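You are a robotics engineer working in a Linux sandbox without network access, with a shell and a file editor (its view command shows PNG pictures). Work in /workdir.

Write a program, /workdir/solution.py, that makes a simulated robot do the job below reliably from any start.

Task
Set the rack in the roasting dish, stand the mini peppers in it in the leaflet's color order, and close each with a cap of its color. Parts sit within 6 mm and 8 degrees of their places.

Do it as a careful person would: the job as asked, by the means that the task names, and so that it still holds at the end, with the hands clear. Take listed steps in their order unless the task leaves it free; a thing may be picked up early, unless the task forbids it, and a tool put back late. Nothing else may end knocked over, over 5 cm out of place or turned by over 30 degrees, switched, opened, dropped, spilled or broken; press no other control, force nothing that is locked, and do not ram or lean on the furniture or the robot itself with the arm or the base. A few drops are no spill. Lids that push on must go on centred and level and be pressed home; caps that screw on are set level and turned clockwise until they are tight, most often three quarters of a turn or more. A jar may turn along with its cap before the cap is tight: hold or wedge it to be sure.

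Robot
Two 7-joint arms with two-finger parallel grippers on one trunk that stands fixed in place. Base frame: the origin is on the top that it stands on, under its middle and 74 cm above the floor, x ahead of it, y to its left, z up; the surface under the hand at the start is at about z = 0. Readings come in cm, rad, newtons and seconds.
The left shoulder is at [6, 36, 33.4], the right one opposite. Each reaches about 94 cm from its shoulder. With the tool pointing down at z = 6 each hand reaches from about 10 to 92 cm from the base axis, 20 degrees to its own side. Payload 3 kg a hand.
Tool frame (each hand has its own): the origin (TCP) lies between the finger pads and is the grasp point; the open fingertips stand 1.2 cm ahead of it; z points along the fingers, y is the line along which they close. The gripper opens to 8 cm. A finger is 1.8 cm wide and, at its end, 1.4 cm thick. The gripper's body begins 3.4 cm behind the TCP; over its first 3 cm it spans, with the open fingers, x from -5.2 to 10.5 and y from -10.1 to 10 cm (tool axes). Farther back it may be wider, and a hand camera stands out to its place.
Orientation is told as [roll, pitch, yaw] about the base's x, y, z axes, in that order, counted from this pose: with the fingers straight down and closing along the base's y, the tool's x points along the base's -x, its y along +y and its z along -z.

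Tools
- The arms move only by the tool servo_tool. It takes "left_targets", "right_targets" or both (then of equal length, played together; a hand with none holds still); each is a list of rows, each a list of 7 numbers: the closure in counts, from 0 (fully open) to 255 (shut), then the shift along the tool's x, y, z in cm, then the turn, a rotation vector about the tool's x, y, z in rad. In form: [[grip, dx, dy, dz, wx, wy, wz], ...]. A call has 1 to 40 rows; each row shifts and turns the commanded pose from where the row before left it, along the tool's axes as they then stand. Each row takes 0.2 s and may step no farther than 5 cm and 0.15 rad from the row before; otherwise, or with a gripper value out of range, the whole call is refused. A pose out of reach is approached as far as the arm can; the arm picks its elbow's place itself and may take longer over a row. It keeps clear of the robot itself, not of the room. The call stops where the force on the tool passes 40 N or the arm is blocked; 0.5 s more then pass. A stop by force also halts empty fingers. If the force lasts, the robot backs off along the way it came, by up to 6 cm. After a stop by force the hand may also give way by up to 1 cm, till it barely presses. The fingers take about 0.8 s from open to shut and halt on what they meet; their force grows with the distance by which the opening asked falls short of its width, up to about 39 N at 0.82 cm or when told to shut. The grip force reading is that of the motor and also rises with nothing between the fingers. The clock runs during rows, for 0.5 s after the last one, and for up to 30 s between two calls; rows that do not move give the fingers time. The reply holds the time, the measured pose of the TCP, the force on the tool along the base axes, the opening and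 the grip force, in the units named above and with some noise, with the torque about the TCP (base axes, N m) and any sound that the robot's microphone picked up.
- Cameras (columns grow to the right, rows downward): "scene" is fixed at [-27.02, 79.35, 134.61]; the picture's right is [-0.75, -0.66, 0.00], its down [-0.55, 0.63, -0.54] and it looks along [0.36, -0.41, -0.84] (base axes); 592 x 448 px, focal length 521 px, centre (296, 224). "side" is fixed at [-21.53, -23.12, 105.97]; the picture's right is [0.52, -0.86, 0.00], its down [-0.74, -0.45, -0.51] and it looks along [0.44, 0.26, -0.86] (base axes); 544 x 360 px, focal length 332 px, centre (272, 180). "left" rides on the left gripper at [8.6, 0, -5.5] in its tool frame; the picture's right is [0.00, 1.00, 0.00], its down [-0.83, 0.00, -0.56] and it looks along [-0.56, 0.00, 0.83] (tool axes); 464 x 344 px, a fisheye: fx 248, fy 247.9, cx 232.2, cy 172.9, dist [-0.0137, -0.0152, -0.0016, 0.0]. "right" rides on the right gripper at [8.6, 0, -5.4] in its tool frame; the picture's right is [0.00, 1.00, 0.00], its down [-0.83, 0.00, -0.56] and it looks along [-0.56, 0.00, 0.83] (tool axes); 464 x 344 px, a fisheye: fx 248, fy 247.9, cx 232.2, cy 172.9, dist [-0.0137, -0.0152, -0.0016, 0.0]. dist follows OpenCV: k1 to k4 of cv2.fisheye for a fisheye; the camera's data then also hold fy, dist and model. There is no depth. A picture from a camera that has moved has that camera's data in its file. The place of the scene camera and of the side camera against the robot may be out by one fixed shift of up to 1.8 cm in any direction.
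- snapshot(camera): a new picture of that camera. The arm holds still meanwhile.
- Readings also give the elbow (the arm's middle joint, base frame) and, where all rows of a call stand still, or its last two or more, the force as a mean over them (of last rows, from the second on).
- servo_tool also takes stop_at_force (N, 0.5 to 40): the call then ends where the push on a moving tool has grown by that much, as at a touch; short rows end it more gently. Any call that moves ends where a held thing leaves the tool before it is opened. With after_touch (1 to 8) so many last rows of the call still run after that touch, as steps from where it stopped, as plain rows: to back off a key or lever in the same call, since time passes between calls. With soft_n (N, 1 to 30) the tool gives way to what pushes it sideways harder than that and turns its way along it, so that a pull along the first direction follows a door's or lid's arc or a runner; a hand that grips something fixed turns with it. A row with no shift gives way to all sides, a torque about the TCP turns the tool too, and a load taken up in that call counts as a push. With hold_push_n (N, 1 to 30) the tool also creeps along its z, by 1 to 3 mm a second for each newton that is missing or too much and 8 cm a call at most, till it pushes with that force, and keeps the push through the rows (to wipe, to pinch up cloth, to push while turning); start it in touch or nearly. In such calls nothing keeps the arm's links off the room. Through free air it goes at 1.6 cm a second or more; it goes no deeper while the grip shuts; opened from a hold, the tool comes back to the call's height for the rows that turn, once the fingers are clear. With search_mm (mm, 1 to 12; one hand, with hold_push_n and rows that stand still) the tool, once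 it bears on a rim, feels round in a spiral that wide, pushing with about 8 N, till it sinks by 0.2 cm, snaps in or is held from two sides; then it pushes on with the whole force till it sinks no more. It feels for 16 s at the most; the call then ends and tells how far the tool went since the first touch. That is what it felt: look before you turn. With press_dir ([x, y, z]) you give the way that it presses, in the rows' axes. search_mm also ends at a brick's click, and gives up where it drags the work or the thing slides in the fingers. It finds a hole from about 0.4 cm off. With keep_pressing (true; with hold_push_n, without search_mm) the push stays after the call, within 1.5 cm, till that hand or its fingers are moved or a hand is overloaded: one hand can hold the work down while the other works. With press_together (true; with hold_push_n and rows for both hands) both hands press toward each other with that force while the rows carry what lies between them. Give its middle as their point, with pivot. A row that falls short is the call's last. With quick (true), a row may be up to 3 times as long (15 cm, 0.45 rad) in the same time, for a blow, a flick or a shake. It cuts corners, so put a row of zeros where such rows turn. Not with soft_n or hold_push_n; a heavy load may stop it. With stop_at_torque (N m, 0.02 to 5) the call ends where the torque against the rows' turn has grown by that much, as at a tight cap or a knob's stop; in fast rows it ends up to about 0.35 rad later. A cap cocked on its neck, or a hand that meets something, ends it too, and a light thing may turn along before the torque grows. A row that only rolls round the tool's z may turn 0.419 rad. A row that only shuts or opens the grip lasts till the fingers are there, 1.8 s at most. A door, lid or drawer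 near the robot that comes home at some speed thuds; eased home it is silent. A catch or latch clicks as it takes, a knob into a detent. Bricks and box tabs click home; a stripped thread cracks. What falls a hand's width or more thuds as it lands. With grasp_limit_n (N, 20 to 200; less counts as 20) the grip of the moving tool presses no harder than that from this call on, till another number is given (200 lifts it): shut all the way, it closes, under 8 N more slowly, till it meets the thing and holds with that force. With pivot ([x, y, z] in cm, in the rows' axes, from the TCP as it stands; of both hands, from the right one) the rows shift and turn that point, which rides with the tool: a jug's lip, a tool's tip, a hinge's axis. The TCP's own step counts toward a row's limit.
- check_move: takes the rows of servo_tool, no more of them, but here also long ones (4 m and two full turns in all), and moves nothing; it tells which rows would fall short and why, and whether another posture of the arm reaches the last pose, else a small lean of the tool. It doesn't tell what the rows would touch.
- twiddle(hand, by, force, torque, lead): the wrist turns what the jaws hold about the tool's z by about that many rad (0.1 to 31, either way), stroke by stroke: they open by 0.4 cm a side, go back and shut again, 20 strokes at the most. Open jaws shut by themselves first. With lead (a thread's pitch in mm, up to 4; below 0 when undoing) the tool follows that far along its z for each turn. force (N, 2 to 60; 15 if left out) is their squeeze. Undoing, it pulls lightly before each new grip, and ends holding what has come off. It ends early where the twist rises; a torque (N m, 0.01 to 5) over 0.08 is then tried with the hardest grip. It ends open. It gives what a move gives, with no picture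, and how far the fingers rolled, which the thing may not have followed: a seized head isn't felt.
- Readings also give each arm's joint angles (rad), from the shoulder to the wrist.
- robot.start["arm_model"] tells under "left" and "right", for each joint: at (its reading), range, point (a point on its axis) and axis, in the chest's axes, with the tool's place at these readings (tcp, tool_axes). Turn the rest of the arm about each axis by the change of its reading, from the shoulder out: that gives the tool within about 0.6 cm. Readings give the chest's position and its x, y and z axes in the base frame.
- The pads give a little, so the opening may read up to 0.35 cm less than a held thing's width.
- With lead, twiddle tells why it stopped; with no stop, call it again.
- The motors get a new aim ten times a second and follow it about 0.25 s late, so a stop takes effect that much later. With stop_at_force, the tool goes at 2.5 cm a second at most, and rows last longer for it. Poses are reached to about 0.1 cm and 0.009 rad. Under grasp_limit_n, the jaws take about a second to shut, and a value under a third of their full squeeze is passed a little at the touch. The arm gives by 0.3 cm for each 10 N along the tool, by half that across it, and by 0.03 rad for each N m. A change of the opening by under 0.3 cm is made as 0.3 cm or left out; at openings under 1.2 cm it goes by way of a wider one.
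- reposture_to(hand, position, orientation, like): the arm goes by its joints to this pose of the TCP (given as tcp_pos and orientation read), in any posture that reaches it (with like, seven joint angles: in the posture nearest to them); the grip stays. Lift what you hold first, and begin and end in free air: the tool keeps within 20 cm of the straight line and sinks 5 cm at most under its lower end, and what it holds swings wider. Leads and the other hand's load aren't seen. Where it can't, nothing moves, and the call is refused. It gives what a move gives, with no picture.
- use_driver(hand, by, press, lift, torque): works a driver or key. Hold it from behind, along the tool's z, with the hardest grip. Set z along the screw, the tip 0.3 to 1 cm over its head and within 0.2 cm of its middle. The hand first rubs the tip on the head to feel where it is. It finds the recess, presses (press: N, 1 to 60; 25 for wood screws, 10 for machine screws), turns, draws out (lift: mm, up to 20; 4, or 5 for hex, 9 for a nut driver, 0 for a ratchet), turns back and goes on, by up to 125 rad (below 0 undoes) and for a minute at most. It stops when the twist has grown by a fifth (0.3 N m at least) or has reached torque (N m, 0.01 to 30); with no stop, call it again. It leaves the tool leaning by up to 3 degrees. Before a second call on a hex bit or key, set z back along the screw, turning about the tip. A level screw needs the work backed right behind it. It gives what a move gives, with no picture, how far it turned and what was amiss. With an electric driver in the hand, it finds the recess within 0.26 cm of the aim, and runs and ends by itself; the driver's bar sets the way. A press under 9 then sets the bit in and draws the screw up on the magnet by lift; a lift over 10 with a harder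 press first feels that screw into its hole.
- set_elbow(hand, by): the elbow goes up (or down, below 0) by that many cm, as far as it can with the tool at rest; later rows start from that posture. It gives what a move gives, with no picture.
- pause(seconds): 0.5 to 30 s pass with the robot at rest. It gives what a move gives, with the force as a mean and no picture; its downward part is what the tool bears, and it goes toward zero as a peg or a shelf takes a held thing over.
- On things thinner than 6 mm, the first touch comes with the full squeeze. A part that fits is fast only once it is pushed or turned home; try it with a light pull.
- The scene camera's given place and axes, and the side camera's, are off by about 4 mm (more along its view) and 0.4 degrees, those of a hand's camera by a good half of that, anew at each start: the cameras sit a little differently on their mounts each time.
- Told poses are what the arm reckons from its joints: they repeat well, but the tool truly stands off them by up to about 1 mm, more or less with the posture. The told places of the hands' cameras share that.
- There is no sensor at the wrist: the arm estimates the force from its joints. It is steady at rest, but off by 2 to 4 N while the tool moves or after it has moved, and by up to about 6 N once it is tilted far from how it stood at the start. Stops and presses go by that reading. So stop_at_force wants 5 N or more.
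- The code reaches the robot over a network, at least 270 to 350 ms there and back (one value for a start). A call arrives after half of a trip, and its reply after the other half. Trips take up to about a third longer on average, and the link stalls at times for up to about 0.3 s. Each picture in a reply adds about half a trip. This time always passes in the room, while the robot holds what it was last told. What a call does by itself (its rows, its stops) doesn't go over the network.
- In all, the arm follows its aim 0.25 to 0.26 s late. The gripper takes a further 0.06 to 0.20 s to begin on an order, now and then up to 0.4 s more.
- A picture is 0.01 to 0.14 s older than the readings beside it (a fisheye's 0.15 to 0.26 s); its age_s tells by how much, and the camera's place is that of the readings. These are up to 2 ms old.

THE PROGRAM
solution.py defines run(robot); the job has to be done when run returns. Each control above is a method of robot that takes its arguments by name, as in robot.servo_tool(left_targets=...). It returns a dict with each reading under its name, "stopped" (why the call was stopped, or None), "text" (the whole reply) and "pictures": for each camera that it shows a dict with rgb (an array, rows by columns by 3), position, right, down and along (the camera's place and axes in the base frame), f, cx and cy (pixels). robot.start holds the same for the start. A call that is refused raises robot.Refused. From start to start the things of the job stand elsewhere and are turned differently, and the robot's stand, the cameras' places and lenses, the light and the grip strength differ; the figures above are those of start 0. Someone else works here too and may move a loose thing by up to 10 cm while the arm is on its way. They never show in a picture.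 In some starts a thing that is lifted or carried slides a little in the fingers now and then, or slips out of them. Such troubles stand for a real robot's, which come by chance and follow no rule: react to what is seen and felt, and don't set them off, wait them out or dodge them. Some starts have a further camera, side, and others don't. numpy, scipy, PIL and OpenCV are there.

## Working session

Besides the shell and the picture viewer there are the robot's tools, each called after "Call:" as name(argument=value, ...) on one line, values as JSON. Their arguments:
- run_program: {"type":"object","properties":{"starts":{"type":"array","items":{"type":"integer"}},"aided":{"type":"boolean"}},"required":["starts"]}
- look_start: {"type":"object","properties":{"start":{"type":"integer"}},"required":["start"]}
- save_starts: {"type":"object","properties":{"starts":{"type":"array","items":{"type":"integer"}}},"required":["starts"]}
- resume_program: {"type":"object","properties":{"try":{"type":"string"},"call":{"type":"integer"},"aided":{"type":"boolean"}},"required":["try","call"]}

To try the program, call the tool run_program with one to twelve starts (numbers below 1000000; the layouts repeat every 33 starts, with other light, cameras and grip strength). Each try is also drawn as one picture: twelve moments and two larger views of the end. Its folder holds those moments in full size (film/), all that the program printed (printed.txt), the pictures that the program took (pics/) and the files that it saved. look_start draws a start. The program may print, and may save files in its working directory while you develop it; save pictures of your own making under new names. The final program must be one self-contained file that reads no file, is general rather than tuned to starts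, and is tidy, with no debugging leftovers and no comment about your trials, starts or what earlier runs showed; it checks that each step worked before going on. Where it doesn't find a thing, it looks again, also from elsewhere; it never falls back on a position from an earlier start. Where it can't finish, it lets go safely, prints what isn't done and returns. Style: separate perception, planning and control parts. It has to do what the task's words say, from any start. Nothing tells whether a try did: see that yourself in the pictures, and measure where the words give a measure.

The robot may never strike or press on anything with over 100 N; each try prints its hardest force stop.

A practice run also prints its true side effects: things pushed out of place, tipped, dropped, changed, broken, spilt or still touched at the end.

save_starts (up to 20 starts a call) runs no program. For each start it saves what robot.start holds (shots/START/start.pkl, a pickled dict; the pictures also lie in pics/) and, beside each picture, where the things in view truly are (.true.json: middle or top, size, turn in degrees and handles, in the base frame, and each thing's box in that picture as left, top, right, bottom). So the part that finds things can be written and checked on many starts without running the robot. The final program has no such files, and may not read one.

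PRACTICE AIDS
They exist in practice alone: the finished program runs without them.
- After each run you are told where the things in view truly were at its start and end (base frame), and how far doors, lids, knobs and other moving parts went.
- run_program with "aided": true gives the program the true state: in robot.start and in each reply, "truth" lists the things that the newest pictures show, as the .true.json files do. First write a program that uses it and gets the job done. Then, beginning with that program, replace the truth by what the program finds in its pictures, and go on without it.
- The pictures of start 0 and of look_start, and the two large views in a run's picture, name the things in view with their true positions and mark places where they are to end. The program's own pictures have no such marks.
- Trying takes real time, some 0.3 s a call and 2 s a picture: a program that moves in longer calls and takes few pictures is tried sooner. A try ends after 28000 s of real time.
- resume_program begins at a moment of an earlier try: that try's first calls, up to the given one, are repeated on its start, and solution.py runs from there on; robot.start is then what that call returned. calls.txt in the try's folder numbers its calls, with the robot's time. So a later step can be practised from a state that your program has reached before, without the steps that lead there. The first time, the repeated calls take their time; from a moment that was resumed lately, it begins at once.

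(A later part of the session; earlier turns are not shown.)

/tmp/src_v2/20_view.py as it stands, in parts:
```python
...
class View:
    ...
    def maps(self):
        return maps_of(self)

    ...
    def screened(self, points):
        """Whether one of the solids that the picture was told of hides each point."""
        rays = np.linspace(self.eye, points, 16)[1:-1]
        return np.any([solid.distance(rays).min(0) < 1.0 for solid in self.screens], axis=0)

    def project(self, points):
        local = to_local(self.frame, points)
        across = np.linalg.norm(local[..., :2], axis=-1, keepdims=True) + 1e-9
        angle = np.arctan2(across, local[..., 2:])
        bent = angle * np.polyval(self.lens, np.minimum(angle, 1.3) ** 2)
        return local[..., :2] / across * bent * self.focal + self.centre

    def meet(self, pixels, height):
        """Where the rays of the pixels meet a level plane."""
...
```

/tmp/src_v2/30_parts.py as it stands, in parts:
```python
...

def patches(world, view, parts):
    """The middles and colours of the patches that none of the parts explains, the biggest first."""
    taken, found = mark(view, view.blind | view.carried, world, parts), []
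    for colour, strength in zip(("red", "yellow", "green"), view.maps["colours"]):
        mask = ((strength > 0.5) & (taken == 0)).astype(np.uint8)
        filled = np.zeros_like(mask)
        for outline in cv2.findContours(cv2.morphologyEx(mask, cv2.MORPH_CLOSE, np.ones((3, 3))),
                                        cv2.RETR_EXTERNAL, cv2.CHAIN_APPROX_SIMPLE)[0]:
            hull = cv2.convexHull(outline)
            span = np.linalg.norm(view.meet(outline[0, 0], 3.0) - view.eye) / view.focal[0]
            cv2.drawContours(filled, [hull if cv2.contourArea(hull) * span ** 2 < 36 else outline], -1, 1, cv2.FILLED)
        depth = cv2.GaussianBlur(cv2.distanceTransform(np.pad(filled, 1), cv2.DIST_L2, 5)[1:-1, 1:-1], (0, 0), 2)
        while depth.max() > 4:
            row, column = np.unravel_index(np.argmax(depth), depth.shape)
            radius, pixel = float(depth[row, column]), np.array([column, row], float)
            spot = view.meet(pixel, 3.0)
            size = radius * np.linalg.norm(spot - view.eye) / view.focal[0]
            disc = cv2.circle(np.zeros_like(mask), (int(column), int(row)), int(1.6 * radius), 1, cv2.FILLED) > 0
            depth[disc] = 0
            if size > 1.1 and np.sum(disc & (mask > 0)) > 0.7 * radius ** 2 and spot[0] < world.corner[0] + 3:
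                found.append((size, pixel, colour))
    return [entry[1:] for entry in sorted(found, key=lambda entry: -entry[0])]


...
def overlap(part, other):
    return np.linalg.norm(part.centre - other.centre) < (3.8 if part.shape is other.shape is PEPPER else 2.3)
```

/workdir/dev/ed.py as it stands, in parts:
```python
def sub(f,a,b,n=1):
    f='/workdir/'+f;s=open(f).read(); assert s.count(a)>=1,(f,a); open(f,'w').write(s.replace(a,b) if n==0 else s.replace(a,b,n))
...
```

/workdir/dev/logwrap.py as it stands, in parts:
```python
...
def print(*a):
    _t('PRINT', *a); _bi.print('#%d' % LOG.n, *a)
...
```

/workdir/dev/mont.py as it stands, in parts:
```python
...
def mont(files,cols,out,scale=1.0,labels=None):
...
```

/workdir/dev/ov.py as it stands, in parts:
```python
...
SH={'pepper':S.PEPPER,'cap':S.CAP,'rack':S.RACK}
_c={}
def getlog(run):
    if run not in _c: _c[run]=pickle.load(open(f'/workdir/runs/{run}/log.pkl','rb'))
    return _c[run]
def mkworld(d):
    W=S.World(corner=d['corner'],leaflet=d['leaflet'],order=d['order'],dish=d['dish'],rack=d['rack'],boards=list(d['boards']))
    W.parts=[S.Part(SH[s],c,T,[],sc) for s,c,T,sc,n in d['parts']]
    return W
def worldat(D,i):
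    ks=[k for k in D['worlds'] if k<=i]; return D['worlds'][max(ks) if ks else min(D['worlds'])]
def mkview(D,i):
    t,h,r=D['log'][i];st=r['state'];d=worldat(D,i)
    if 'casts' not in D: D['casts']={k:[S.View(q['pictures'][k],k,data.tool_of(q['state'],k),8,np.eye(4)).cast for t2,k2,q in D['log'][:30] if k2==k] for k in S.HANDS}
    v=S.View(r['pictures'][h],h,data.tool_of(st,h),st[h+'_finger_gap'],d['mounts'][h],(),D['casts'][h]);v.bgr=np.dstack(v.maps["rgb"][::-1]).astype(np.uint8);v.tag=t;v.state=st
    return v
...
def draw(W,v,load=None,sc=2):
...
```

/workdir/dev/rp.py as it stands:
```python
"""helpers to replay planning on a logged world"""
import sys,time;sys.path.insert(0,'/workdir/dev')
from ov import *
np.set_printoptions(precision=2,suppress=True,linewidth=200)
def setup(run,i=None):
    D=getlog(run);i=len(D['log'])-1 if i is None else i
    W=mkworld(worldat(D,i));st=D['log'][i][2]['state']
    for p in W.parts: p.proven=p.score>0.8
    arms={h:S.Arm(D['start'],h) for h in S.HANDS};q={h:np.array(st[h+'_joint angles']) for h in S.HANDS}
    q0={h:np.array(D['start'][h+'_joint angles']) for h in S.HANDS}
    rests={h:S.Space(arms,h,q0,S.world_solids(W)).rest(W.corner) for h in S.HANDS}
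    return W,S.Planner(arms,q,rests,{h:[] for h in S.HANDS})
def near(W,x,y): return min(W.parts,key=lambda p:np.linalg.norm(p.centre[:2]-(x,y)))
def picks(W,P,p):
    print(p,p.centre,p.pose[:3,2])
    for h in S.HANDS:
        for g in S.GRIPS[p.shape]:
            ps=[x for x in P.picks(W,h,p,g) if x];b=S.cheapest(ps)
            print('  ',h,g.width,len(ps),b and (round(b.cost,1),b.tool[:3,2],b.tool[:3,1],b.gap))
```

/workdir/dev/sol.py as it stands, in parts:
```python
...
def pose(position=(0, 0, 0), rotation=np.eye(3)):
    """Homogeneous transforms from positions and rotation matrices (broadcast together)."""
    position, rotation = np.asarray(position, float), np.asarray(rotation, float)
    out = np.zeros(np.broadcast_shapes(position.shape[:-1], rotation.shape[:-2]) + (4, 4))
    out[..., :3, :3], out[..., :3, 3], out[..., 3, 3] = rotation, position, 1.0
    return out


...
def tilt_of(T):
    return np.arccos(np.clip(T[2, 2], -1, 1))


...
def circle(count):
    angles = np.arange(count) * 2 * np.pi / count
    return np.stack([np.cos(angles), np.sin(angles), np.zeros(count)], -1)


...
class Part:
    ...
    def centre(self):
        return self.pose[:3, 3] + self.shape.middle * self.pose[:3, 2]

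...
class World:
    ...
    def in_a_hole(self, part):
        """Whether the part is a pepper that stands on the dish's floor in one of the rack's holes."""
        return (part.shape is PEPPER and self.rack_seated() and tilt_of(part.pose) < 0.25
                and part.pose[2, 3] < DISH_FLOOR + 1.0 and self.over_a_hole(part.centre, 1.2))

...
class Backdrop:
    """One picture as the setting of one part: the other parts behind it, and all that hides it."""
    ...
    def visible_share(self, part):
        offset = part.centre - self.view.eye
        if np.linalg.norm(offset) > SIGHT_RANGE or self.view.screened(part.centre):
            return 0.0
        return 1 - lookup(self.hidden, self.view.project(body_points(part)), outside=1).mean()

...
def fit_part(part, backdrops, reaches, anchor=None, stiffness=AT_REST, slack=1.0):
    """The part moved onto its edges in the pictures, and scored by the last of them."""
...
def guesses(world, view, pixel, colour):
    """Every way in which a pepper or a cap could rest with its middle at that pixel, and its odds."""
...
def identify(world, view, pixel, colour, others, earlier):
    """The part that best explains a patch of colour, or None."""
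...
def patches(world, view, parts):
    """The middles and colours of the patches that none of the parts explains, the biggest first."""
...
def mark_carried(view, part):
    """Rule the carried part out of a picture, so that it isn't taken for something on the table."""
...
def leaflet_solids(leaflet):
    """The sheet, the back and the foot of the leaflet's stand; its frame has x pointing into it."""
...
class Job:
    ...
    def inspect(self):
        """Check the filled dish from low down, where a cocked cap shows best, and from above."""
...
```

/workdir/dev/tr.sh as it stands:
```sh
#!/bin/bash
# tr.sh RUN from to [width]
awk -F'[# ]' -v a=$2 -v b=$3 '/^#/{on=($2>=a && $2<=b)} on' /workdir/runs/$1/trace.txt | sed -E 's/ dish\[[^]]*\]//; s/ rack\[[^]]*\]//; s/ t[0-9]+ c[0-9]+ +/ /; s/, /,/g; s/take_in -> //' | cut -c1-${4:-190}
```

```bash
cd /workdir; grep -n -E "next_move|take |PRINT|search" runs/055_start352/trace.txt | awk -F'#' '{split($2,a," "); if (a[1]>=300) print}' | cut -c1-200 | head -60; bash dev/tr.sh 055_start352 304 325 200
```

```text
406:#306 t674 c94 PRINT DROP red cap [49.8 21.5 13.4]
410:#309 t681 c94 PRINT Trying again: the red cap slipped out of the fingers.
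411:#309 t681 c94 search 
447:#344 t736 c103 next_move -> green cap hole 1 cost 3.7
452:#348 t742 c104 take green cap c[44.05, 54.06, 2.19] tilt1 s0.99 v3 | left tcp[44.0, 54.1, 2.7] z[0.01, 0.01, -1.0] cost0.3 | left tcp[37.3, 15.0, 7.0] z[0.0, 0.0, -1.0] cost1.7
467:#359 t766 c106 next_move -> orange cap hole None cost 8.4
473:#364 t778 c107 take orange cap c[56.99, 45.09, 1.72] tilt28 s0.98 v3 | left tcp[57.1, 45.3, 2.7] z[0.57, -0.46, -0.68] cost3.1 | left tcp[52.2, 49.6, 4.1] z[0.16, -0.27, -0.95] cost1.7
489:#376 t802 c107 search 
519:#405 t847 c114 next_move -> orange cap hole 0 cost 3.7
524:#409 t853 c115 take orange cap c[51.76, 51.03, 2.26] tilt2 s0.98 v3 | left tcp[51.8, 51.0, 2.8] z[-0.03, -0.01, -1.0] cost0.3 | left tcp[37.0, 7.0, 7.0] z[0.0, 0.0, -1.0] cost1.6
540:#421 t880 c116 search 
576:#456 t933 c122 PRINT Trying again: no cap can be brought to its place.
577:#456 t933 c122 search 
611:#489 t985 c128 search 
645:#522 t1036 c134 search 
679:#555 t1088 c139 search 
715:#590 t1144 c144 search 
749:#623 t1200 c151 search 
786:#659 t1256 c154 search 
822:#694 t1309 c158 search 
856:#727 t1363 c163 search 
891:#761 t1416 c169 search 
929:#798 t1475 c176 search 
963:#831 t1529 c182 search 
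1001:#868 t1588 c188 search 
1035:#901 t1641 c193 search 
1069:#934 t1694 c198 search 
1103:#967 t1744 c201 search 
1141:#1004 t1800 c207 search 
1176:#1038 t1856 c211 search 
1214:#1075 t1910 c217 search 
1249:#1109 t1965 c222 search 
1284:#1143 t2016 c226 search 
1320:#1178 t2070 c230 search 
1356:#1213 t2124 c234 search 
1393:#1249 t2183 c238 search 
1427:#1282 t2234 c242 search 
1460:#1314 t2283 c245 search 
1493:#1346 t2332 c249 search 
1527:#1379 t2380 c253 search 
1563:#1414 t2437 c257 search 
1597:#1447 t2490 c261 search 
1631:#1480 t2543 c266 search 
1667:#1515 t2597 c269 search 
1701:#1548 t2650 c273 search 
1735:#1581 t2701 c277 search 
1769:#1614 t2754 c281 search 
1823:#1647 t2807 c285 PRINT Not in place: red cap 5.
#304 repos left [51.66,53.85,16.44] gap 4.52 F [-0.8,0.7,0.7]   
#305 repos left [45.5,37.78,17.98] gap 4.52 F [-0.5,1.1,0.5]   
#306 repos left [49.77,21.47,14.0] gap 4.52 F [-2.6,1.7,0.4]   
#306 PRINT DROP red cap [49.8 21.5 13.4]
#307 servo left [49.79,21.47,13.99] gap 8.0 F [-2.4,1.1,0.4]   
#308 servo left [49.79,21.47,13.98] gap 0.0 F [-2.4,1.1,0.5] {'grasp_limit_n': 20}  
#309 servo left [49.79,21.47,13.97] gap 7.98 F [-2.5,1.1,0.5]   
#309 PRINT Trying again: the red cap slipped out of the fingers.
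#309 search 
#310 repos left [44.99,20.49,25.33] gap 7.98 F [-2.0,0.1,1.5]   
#311 pic66 9P 7C
#312 repos left [39.4,18.3,25.81] gap 7.98 F [-1.2,0.4,0.9]   
#313 pic67 9P 7C
#314 repos left [34.53,19.23,25.81] gap 7.98 F [-0.4,0.2,1.8]   
#315 pic68 9P 7C
#316 repos left [41.47,36.31,25.77] gap 7.98 F [-1.5,-0.3,1.3]   
#317 pic69 9P 7C
#318 repos left [27.66,21.59,24.62] gap 7.98 F [-1.0,-0.1,0.8]   
#319 pic70 9P 7C
#320 repos left [41.93,61.01,43.38] gap 7.98 F [0.1,-0.3,0.0]   
#321 repos right [51.44,-9.64,25.75] gap 5.88 F [1.2,-0.6,1.4]   
#322 pic71 9P 7C
#323 repos right [41.94,-40.75,43.44] gap 5.88 F [0.2,0.9,0.7]   
#324 repos left [55.48,56.25,25.77] gap 7.98 F [-0.9,0.2,0.6]   
#325 pic72 9P 7C
```

```bash
cd /workdir/dev; export OMP_NUM_THREADS=1; python3 judge.py $(ls ../runs | grep ^055)
```

```text
055_start345 rack [-0.09  0.11] 0.3 | n 7 7 pepper/rack 0.19/0.28 /dish 0.11/0.34 | cap/pepper 0.14/0.20 /rack 0.23/0.36 /dish 0.26/0.31 z [3.2, 7.3] tilt 0 dish err [-0.11 -0.19]
055_start346 rack [ 0.1 -0.1] -0.8 | n 7 7 pepper/rack 0.11/0.17 /dish 0.17/0.29 | cap/pepper 0.14/0.20 /rack 0.16/0.30 /dish 0.18/0.26 z [3.2, 7.3] tilt 0 dish err [-0.09 -0.09]
055_start347 rack [0. 0.] 0.0 | n 7 7 pepper/rack 0.15/0.25 /dish 0.15/0.26 | cap/pepper 0.15/0.22 /rack 0.22/0.25 /dish 0.22/0.25 z [3.2, 7.3] tilt 0 dish err [0.15 0.07]
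055_start348 rack [0.2  0.01] -0.1 | n 7 7 pepper/rack 0.20/0.29 /dish 0.20/0.28 | cap/pepper 0.12/0.22 /rack 0.16/0.22 /dish 0.14/0.21 z [3.2, 7.3] tilt 0 dish err [-0.01 -0.11]
055_start352 rack [-0.2 -0.1] 0.3 | n 7 7 pepper/rack 0.20/0.27 /dish 0.20/0.35 | cap/pepper 0.12/0.20 /rack 0.16/7.38 /dish 0.22/7.20 z [1.6, 3.2, 7.3] tilt 125 dish err [-0.11 -0.13]
055_start353 rack [0. 0.] -0.5 | n 7 7 pepper/rack 0.16/0.35 /dish 0.18/0.34 | cap/pepper 0.05/0.22 /rack 0.16/0.30 /dish 0.12/0.20 z [3.2, 7.3] tilt 0 dish err [0.01 0.07]
```

```bash
cd /workdir/dev; export OMP_NUM_THREADS=1; python3 ov.py 055_start352 3 1.0 66 67 68 69 70 71
```

```text
(no output)
```

View /workdir/view/a.png

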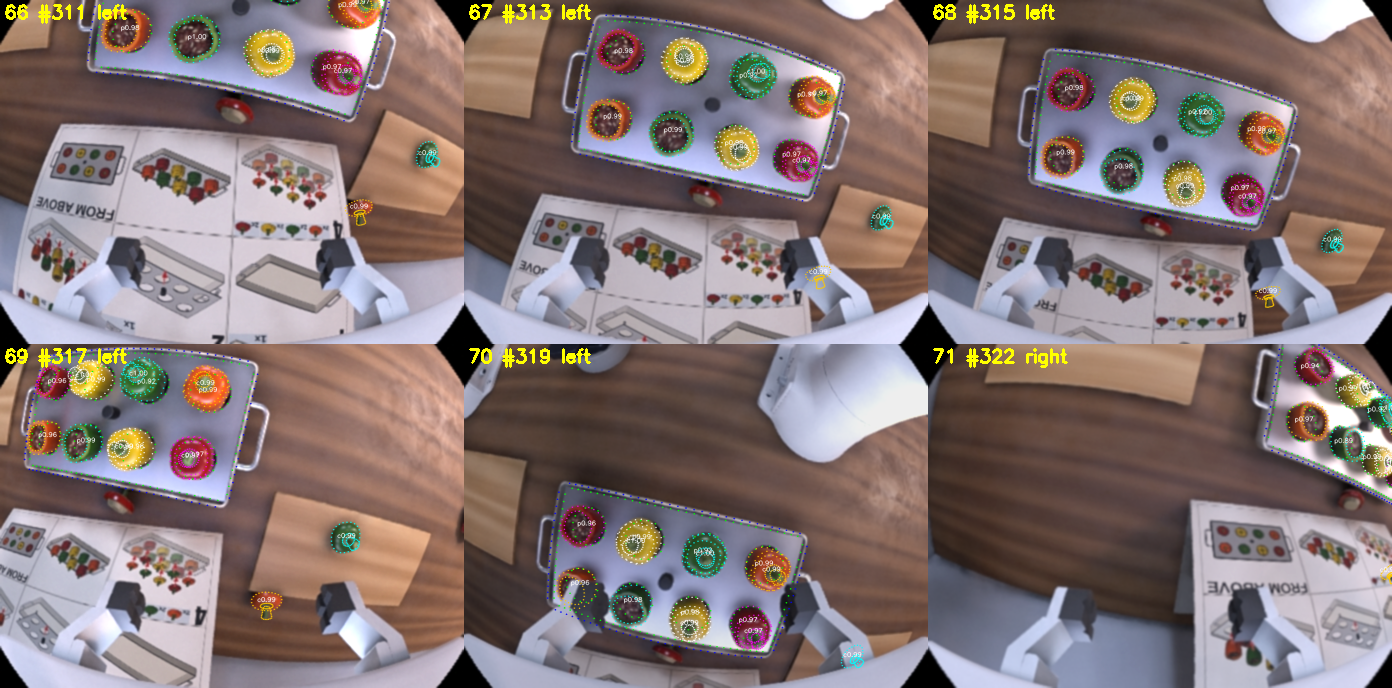

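```bash
cd /workdir/dev; export OMP_NUM_THREADS=1; cat > q2.py <<'E'
from rp import *
D=getlog('055_start352')
for i in (66,67,69):
    W=mkworld(worldat(D,i));v=mkview(D,i);v.screens=list(v.screens)+S.leaflet_solids(W.leaflet)
    if i==66: print([(str(p),p.centre.round(1).tolist(),round(p.score,2)) for p in W.parts if p.shape is S.PEPPER and not W.in_a_hole(p)])
    ps=S.patches(W,v,W.parts);print(i,[(p.tolist(),c,v.meet(p,2).round(1).tolist()) for p,c in ps])
    for px,c in ps:
        if np.linalg.norm(v.meet(px,2)[:2]-(44.6,21.1))>4: continue
        tried=list(S.guesses(W,v,px,c));b=S.Backdrop(W,v,tried[0][0],W.parts)
        print(' share',b.visible_share(tried[0][0]),tried[0][0].centre,v.screened(tried[0][0].centre))
        for p,o in tried:
            f=S.fit_part(p,[b],(1.2,0.8,0.5));f=S.fit_part(f,[b],(0.5,0.4,0.3))
            if f.score>0.45: print('  ',f,f.centre,f.pose[:3,2],round(f.score,2))
        print(S.identify(W,v,px,c,W.parts,[]))
E
python3 q2.py; sed -n 1,199p ../src/20_view.py | grep -n -A12 "def screened"
```

```text
[('yellow pepper', [9.1, 94.1, 2.5], np.float64(0.76))]
66 []
67 []
69 []
95:    def screened(self, points):
96-        """Whether one of the solids that the picture was told of hides each point."""
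97-        rays = np.linspace(self.eye, points, 16)[1:-1]
98-        return np.any([solid.distance(rays).min(0) < 1.0 for solid in self.screens], axis=0)
99-
100-    def project(self, points):
101-        local = to_local(self.frame, points)
102-        across = np.linalg.norm(local[..., :2], axis=-1, keepdims=True) + 1e-9
103-        angle = np.arctan2(across, local[..., 2:])
104-        bent = angle * np.polyval(self.lens, np.minimum(angle, 1.3) ** 2)
105-        return local[..., :2] / across * bent * self.focal + self.centre
106-
107-    def meet(self, pixels, height):
```

```bash
cd /workdir/dev; export OMP_NUM_THREADS=1; cat > q2.py <<'E'
from rp import *
import cv2
D=getlog('055_start352');ims=[]
for i in (66,67,69):
    W=mkworld(worldat(D,i));v=mkview(D,i)
    c=v.project(np.array([44.6,21.1,2.0])).astype(int);sl=np.s_[c[1]-35:c[1]+35,c[0]-35:c[0]+35]
    a=v.bgr[sl];m=(np.clip(v.maps['colours'][0][sl],0,1)*255).astype(np.uint8);t=((m>127)*255).astype(np.uint8)
    ims.append(np.hstack([a,np.dstack([m]*3),np.dstack([t]*3)]))
    print(np.linalg.norm(v.eye-(44.6,21.1,2))/v.focal[0])
cv2.imwrite('../view/a.png',cv2.resize(np.vstack(ims),None,fx=4,fy=4,interpolation=cv2.INTER_NEAREST))
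E
python3 q2.py; sed -n 1,94p ../src/20_view.py
```

```text
0.12288183862971266
0.1369457669640632
0.14477205626344486
# ----------------------------------------------------------------------------------------------
# Perception: pictures, edges and the fit of a pose to them
# ----------------------------------------------------------------------------------------------

WARM, YELLOW, GREEN, DULL, HOLLOW, UNSURE = range(6)
LABELS = {"red": WARM, "orange": WARM, "yellow": YELLOW, "green": GREEN}
PALE_PATCH, PALE = grid((0.0, -0.4, -0.8), np.r_[-8:-5:0.25, 5:8:0.25], (-3.4,)), np.array([1.0, 1.0, 1.125])


def ramp(value, low, high):
    return np.clip((value - low) / (high - low), 0.0, 1.0)


def colour_maps(u, v, value):
    """How surely each pixel is red or orange, yellow, green, or none of them.

    u is its share of red over green, v of green over blue. Glare pales a bright skin, while wood
    and stuffing are reddest in the shade; so the bounds go by the pixel's value and by the wood.
    """
    def by_value(*bounds):
        return np.interp(value, (60, 130, 200), bounds)

    wooden = (u > 0.08) & (u < 0.38) & (v > -0.05) & (v < 0.3) & (value > 35)
    wood = np.percentile(u[wooden], 90) if wooden.sum() > 2000 else 0.27
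    margins = [np.minimum(u - by_value(0.17, 0.3, 0.55) * v - wood - by_value(0.13, 0.05, -0.06), u - 1.1 * v),
               np.minimum(v - 0.86 * u - by_value(0.12, 0.11, 0.06), u + 0.19 * v - 0.06),
               np.minimum(0.63 * v - u - by_value(0.09, 0.11, 0.13), 0.06 - u - 0.19 * v)]
    colours = [ramp(margin, -width, width) for margin, width in zip(margins, (0.06, 0.07, 0.07))]
    colours[YELLOW] *= 1 - cv2.dilate(colours[GREEN], np.ones((5, 5))) * (u < 0.12)
    return np.stack(colours + [1 - np.max(colours, 0)]).astype(np.float32)


def smooth(image):
    return cv2.split(cv2.GaussianBlur(image.astype(np.float32), (0, 0), 0.7))


@lru_cache(maxsize=12)
def maps_of(view):
    """The maps that things are looked for in. They are large, so only those last used are kept."""
    rgb = r, g, b = [np.minimum(channel / share, 255 / view.balance.max())
                     for channel, share in zip(smooth(view.image), view.balance)]
    value = np.maximum(np.maximum(r, g), b) + 6
    chroma = np.stack([r - g, g - b]) / value
    return {"rgb": rgb, "chroma": chroma, "colours": colour_maps(*chroma, value), "bright": np.log(value),
            "light": np.log(g + 6), "pale": np.log(b + 6), "warm": np.log((r + 6) / (b + 6))}


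def finger_hulls(gap):
    """Convex pieces (tool frame) that cover what a hand's camera sees of its own gripper."""
    tip = np.vstack([grid((-1.05, 1.05), (-0.1, 1.6), (1.4,)), grid((-1.2, 1.2), (-0.1, 2.1), (-0.9,))])
    root = np.vstack([grid((-1.2, 1.2), (0.2, 2.1), (-0.6,)), grid((-1.3, 1.3), (1.0, 3.1), (-3.6,))])
    fingers = [(piece + (0, gap / 2, 0)) * (1, side, 1) for piece in (tip, root) for side in (1, -1)]
    return fingers + [grid((-2.3, 2.3), (y, y + 1.5), (-3.15, -6.0)) for y in np.arange(-10.5, 10, 1.5)]


class View:
    """A picture of a hand's fisheye camera.

    Its masks tell where it shows the gripper (blind), a carried part and other parts (crowded).
    The camera's colour cast, as seen on the gripper's pale body now and before, is taken out of its maps.
    """

    def __init__(self, picture, hand, tool, gap, mount, screens=(), casts=()):
        axes = np.array([picture["right"], picture["down"], picture["along"]], float).T
        self.hand, self.tool, self.screens = hand, tool, list(screens)
        self.told = pose(picture["position"], Rotation.from_matrix(axes).as_matrix())
        self.frame = self.told @ mount
        self.focal = np.array([picture["f"], picture["fy"]], float)
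        self.centre = np.array([picture["cx"], picture["cy"]], float)
        self.lens = np.r_[np.asarray(picture["dist"], float)[::-1], 1.0]

        self.image = np.array(picture["rgb"])
        patch = np.array([lookup(channel, self.project(apply(tool, PALE_PATCH))) for channel in smooth(self.image)]) + 1
        patch = patch[:, (patch.min(0) > 15) & (patch.max(0) < 250)]
        self.cast = np.median(patch / patch[1], 1) / PALE if patch.size else np.ones(3)
        self.balance = np.median([*casts, self.cast], 0).astype(np.float32)

        rows, columns = np.indices(self.image.shape[:2])
        self.blind = (np.hypot(columns - self.centre[0], rows - self.centre[1]) > self.focal[0]).astype(np.uint8)
        self.carried, self.crowded = np.zeros_like(self.blind), np.zeros_like(self.blind)
        for hull in finger_hulls(gap):
            self.fill(self.blind, apply(tool, hull), 1)

    @property
    def eye(self):
        return self.frame[:3, 3]

    @property
    def maps(self):
        return maps_of(self)

    def faces(self, point):
        return dot(unit(point - self.eye), self.frame[:3, 2]) > 0.25
```

View /workdir/view/a.png

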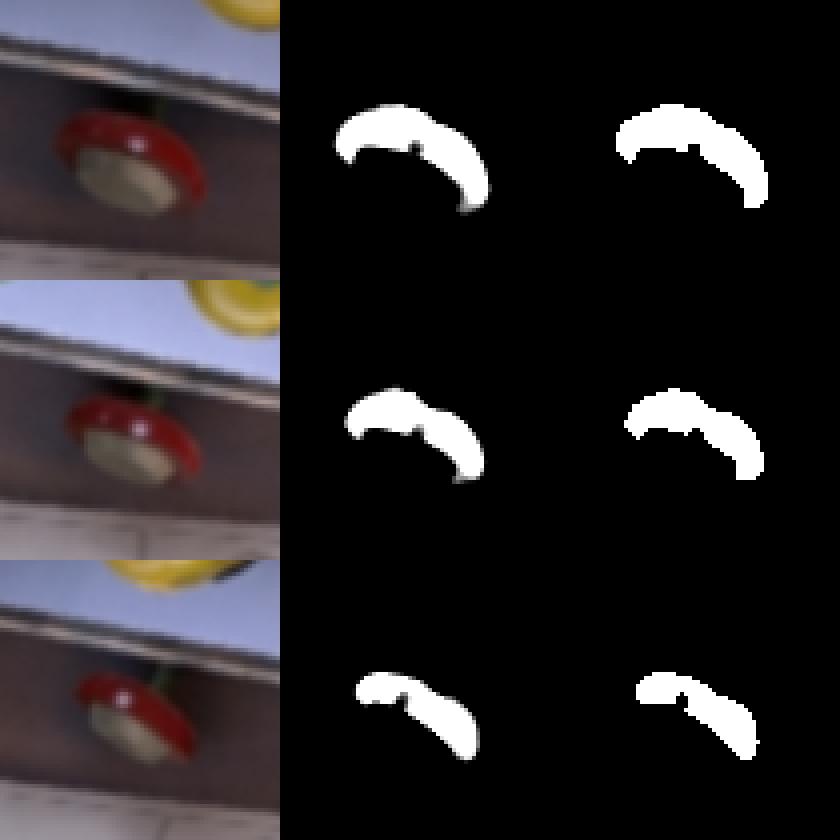

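```bash
cd /workdir/dev; export OMP_NUM_THREADS=1; cat > x.py <<'E'
from ed import *
sub('src/30_parts.py','''        while depth.max() > 4:''','''        while depth.max() > 3:''')
sub('src/30_parts.py','''if size > 1.1 and''','''if size > 0.65 and''')
E
python3 x.py; cd ..; python3 dev/build.py; cd dev; cat > q2.py <<'E'
from rp import *
import ov,inspect
from multiprocessing import Pool
src=inspect.getsource(S.patches).replace('def patches','def patches2').replace('entry[1:] for','entry for')
exec(src,S.__dict__)
def one(run):
    D=getlog(run);out=[];n=0;t0=time.process_time();N=0
    for i in range(12,min(len(D['log']),90)):
        d=worldat(D,i);W=mkworld(d)
        if W.order is None or W.dish is None: continue
        v=mkview(D,i);v.screens=list(v.screens)+S.leaflet_solids(W.leaflet);l=d['load'];N+=1
        if l: S.mark_carried(v,S.Part(SH[l[0]],l[1],l[2],[],l[3]))
        for size,px,c in S.patches2(W,v,W.parts):
            if size>1.1: continue
            n+=1;p=S.identify(W,v,px,c,W.parts,[])
            if p: out.append('  %d size %.2f %s %s tilt %d s%.2f rivals %s'%(i,size,p,p.centre.round(1),np.degrees(S.tilt_of(p.pose)),p.score,[round(o.score,2) for o in W.parts if S.overlap(p,o)]))
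    ov._c.clear()
    return '%s pics %d extra %d cpu %.0f\n'%(run,N,n,time.process_time()-t0)+'\n'.join(out)
with Pool(2) as p:
    for r in p.imap(one,sys.argv[1:]): print(r,flush=True)
E
time python3 q2.py 055_start352 055_start353 042_start322 042_start323 042_start324 042_start325
```

```text
055_start352 pics 78 extra 191 cpu 17
  66 size 0.95 red cap [45.  20.9  2.6] tilt 127 s0.97 rivals []
  66 size 0.78 red cap [45.  20.9  2.3] tilt 127 s0.98 rivals []
  67 size 0.87 red cap [44.8 20.9  2.6] tilt 126 s0.98 rivals []
  67 size 0.78 red cap [44.8 20.9  2.6] tilt 126 s0.98 rivals []
  69 size 0.67 red cap [44.9 21.2  2.6] tilt 125 s0.94 rivals []
  69 size 0.67 red cap [44.9 21.2  2.6] tilt 125 s0.95 rivals []
  72 size 0.93 red cap [45.1 21.7  2.6] tilt 126 s0.98 rivals []
  75 size 1.01 yellow pepper [ 1.8 99.4  2.9] tilt 0 s0.86 rivals []
  75 size 0.88 yellow pepper [ 1.6 99.7  2.5] tilt 84 s0.86 rivals []
  75 size 0.80 yellow pepper [ 1.8 99.4  2.9] tilt 0 s0.87 rivals []
  75 size 0.67 yellow pepper [11.2 96.1  2.5] tilt 84 s0.73 rivals [np.float64(0.76)]
  81 size 0.80 red cap [45.1 21.   2.3] tilt 125 s0.98 rivals []
  81 size 0.71 red cap [45.1 21.   2.3] tilt 125 s0.98 rivals []
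  82 size 0.70 red cap [45.1 20.9  2.2] tilt 122 s0.97 rivals []
  82 size 0.66 red cap [45.1 20.9  2.2] tilt 122 s0.97 rivals []
  83 size 0.72 green cap [37.4 16.7  1.9] tilt 73 s0.93 rivals [np.float64(0.99)]
  86 size 1.06 red cap [26.9 91.   1.2] tilt 0 s0.73 rivals []
  86 size 0.76 red cap [45.  21.3  2.2] tilt 126 s0.97 rivals []
  89 size 0.79 red cap [44.9 21.2  2.7] tilt 126 s0.96 rivals []
  89 size 0.72 red cap [45.  21.   2.3] tilt 126 s0.96 rivals []
055_start353 pics 78 extra 140 cpu 6
  72 size 1.02 red pepper [36.5 97.3  2.5] tilt 85 s0.69 rivals []
  72 size 0.80 red cap [36.  94.4  2.4] tilt 129 s0.85 rivals []
  72 size 0.78 red cap [35.5 86.   1.3] tilt 6 s0.95 rivals []
042_start322 pics 68 extra 104 cpu 5
  14 size 0.86 red pepper [18.7 82.1  2.5] tilt 85 s0.82 rivals []
  14 size 0.68 red pepper [17.7 81.9  2.5] tilt 84 s0.82 rivals []
  14 size 0.67 red pepper [18.7 82.   2.5] tilt 84 s0.81 rivals []
  17 size 0.72 red cap [17.9 82.3  1.3] tilt 2 s0.86 rivals []
042_start323 pics 68 extra 85 cpu 4
  57 size 0.80 green cap [25.7 32.2  4.9] tilt 40 s0.95 rivals []
  63 size 1.00 red pepper [31.1 99.6  2.5] tilt 85 s0.79 rivals []
  63 size 0.78 red pepper [31.3 99.3  2.6] tilt 85 s0.78 rivals []
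  66 size 0.84 red cap [18.9 94.8  1.3] tilt 0 s0.79 rivals []
042_start324 pics 65 extra 85 cpu 4

042_start325 pics 68 extra 120 cpu 6
  54 size 0.81 red cap [31.5 95.7  1.2] tilt 0 s0.72 rivals []
  54 size 0.70 red pepper [30.5 95.3  2.5] tilt 86 s0.75 rivals []
real	0m23.981s
user	0m41.419s
sys	0m0.671s
```

```bash
cd /workdir/dev; export OMP_NUM_THREADS=1; cat > q2.py <<'E'
from rp import *
ims=[]
for run,i,pt in (('055_start353',72,(35.5,86,1.3)),('042_start322',17,(17.9,82.3,1.3)),('042_start323',57,(25.7,32.2,4.9)),('055_start352',75,(1.8,99.4,2.9))):
    D=getlog(run);v=mkview(D,i);im=draw(mkworld(worldat(D,i)),v);u=(v.project(np.array(pt))*2).astype(int);cv2.circle(im,tuple(map(int,u)),45,(0,255,255),1);ims.append(im)
mont(ims,2,'/workdir/view/a.png',0.7,['a','b','c','d'])
E
python3 q2.py
```

```text
(no output)
```

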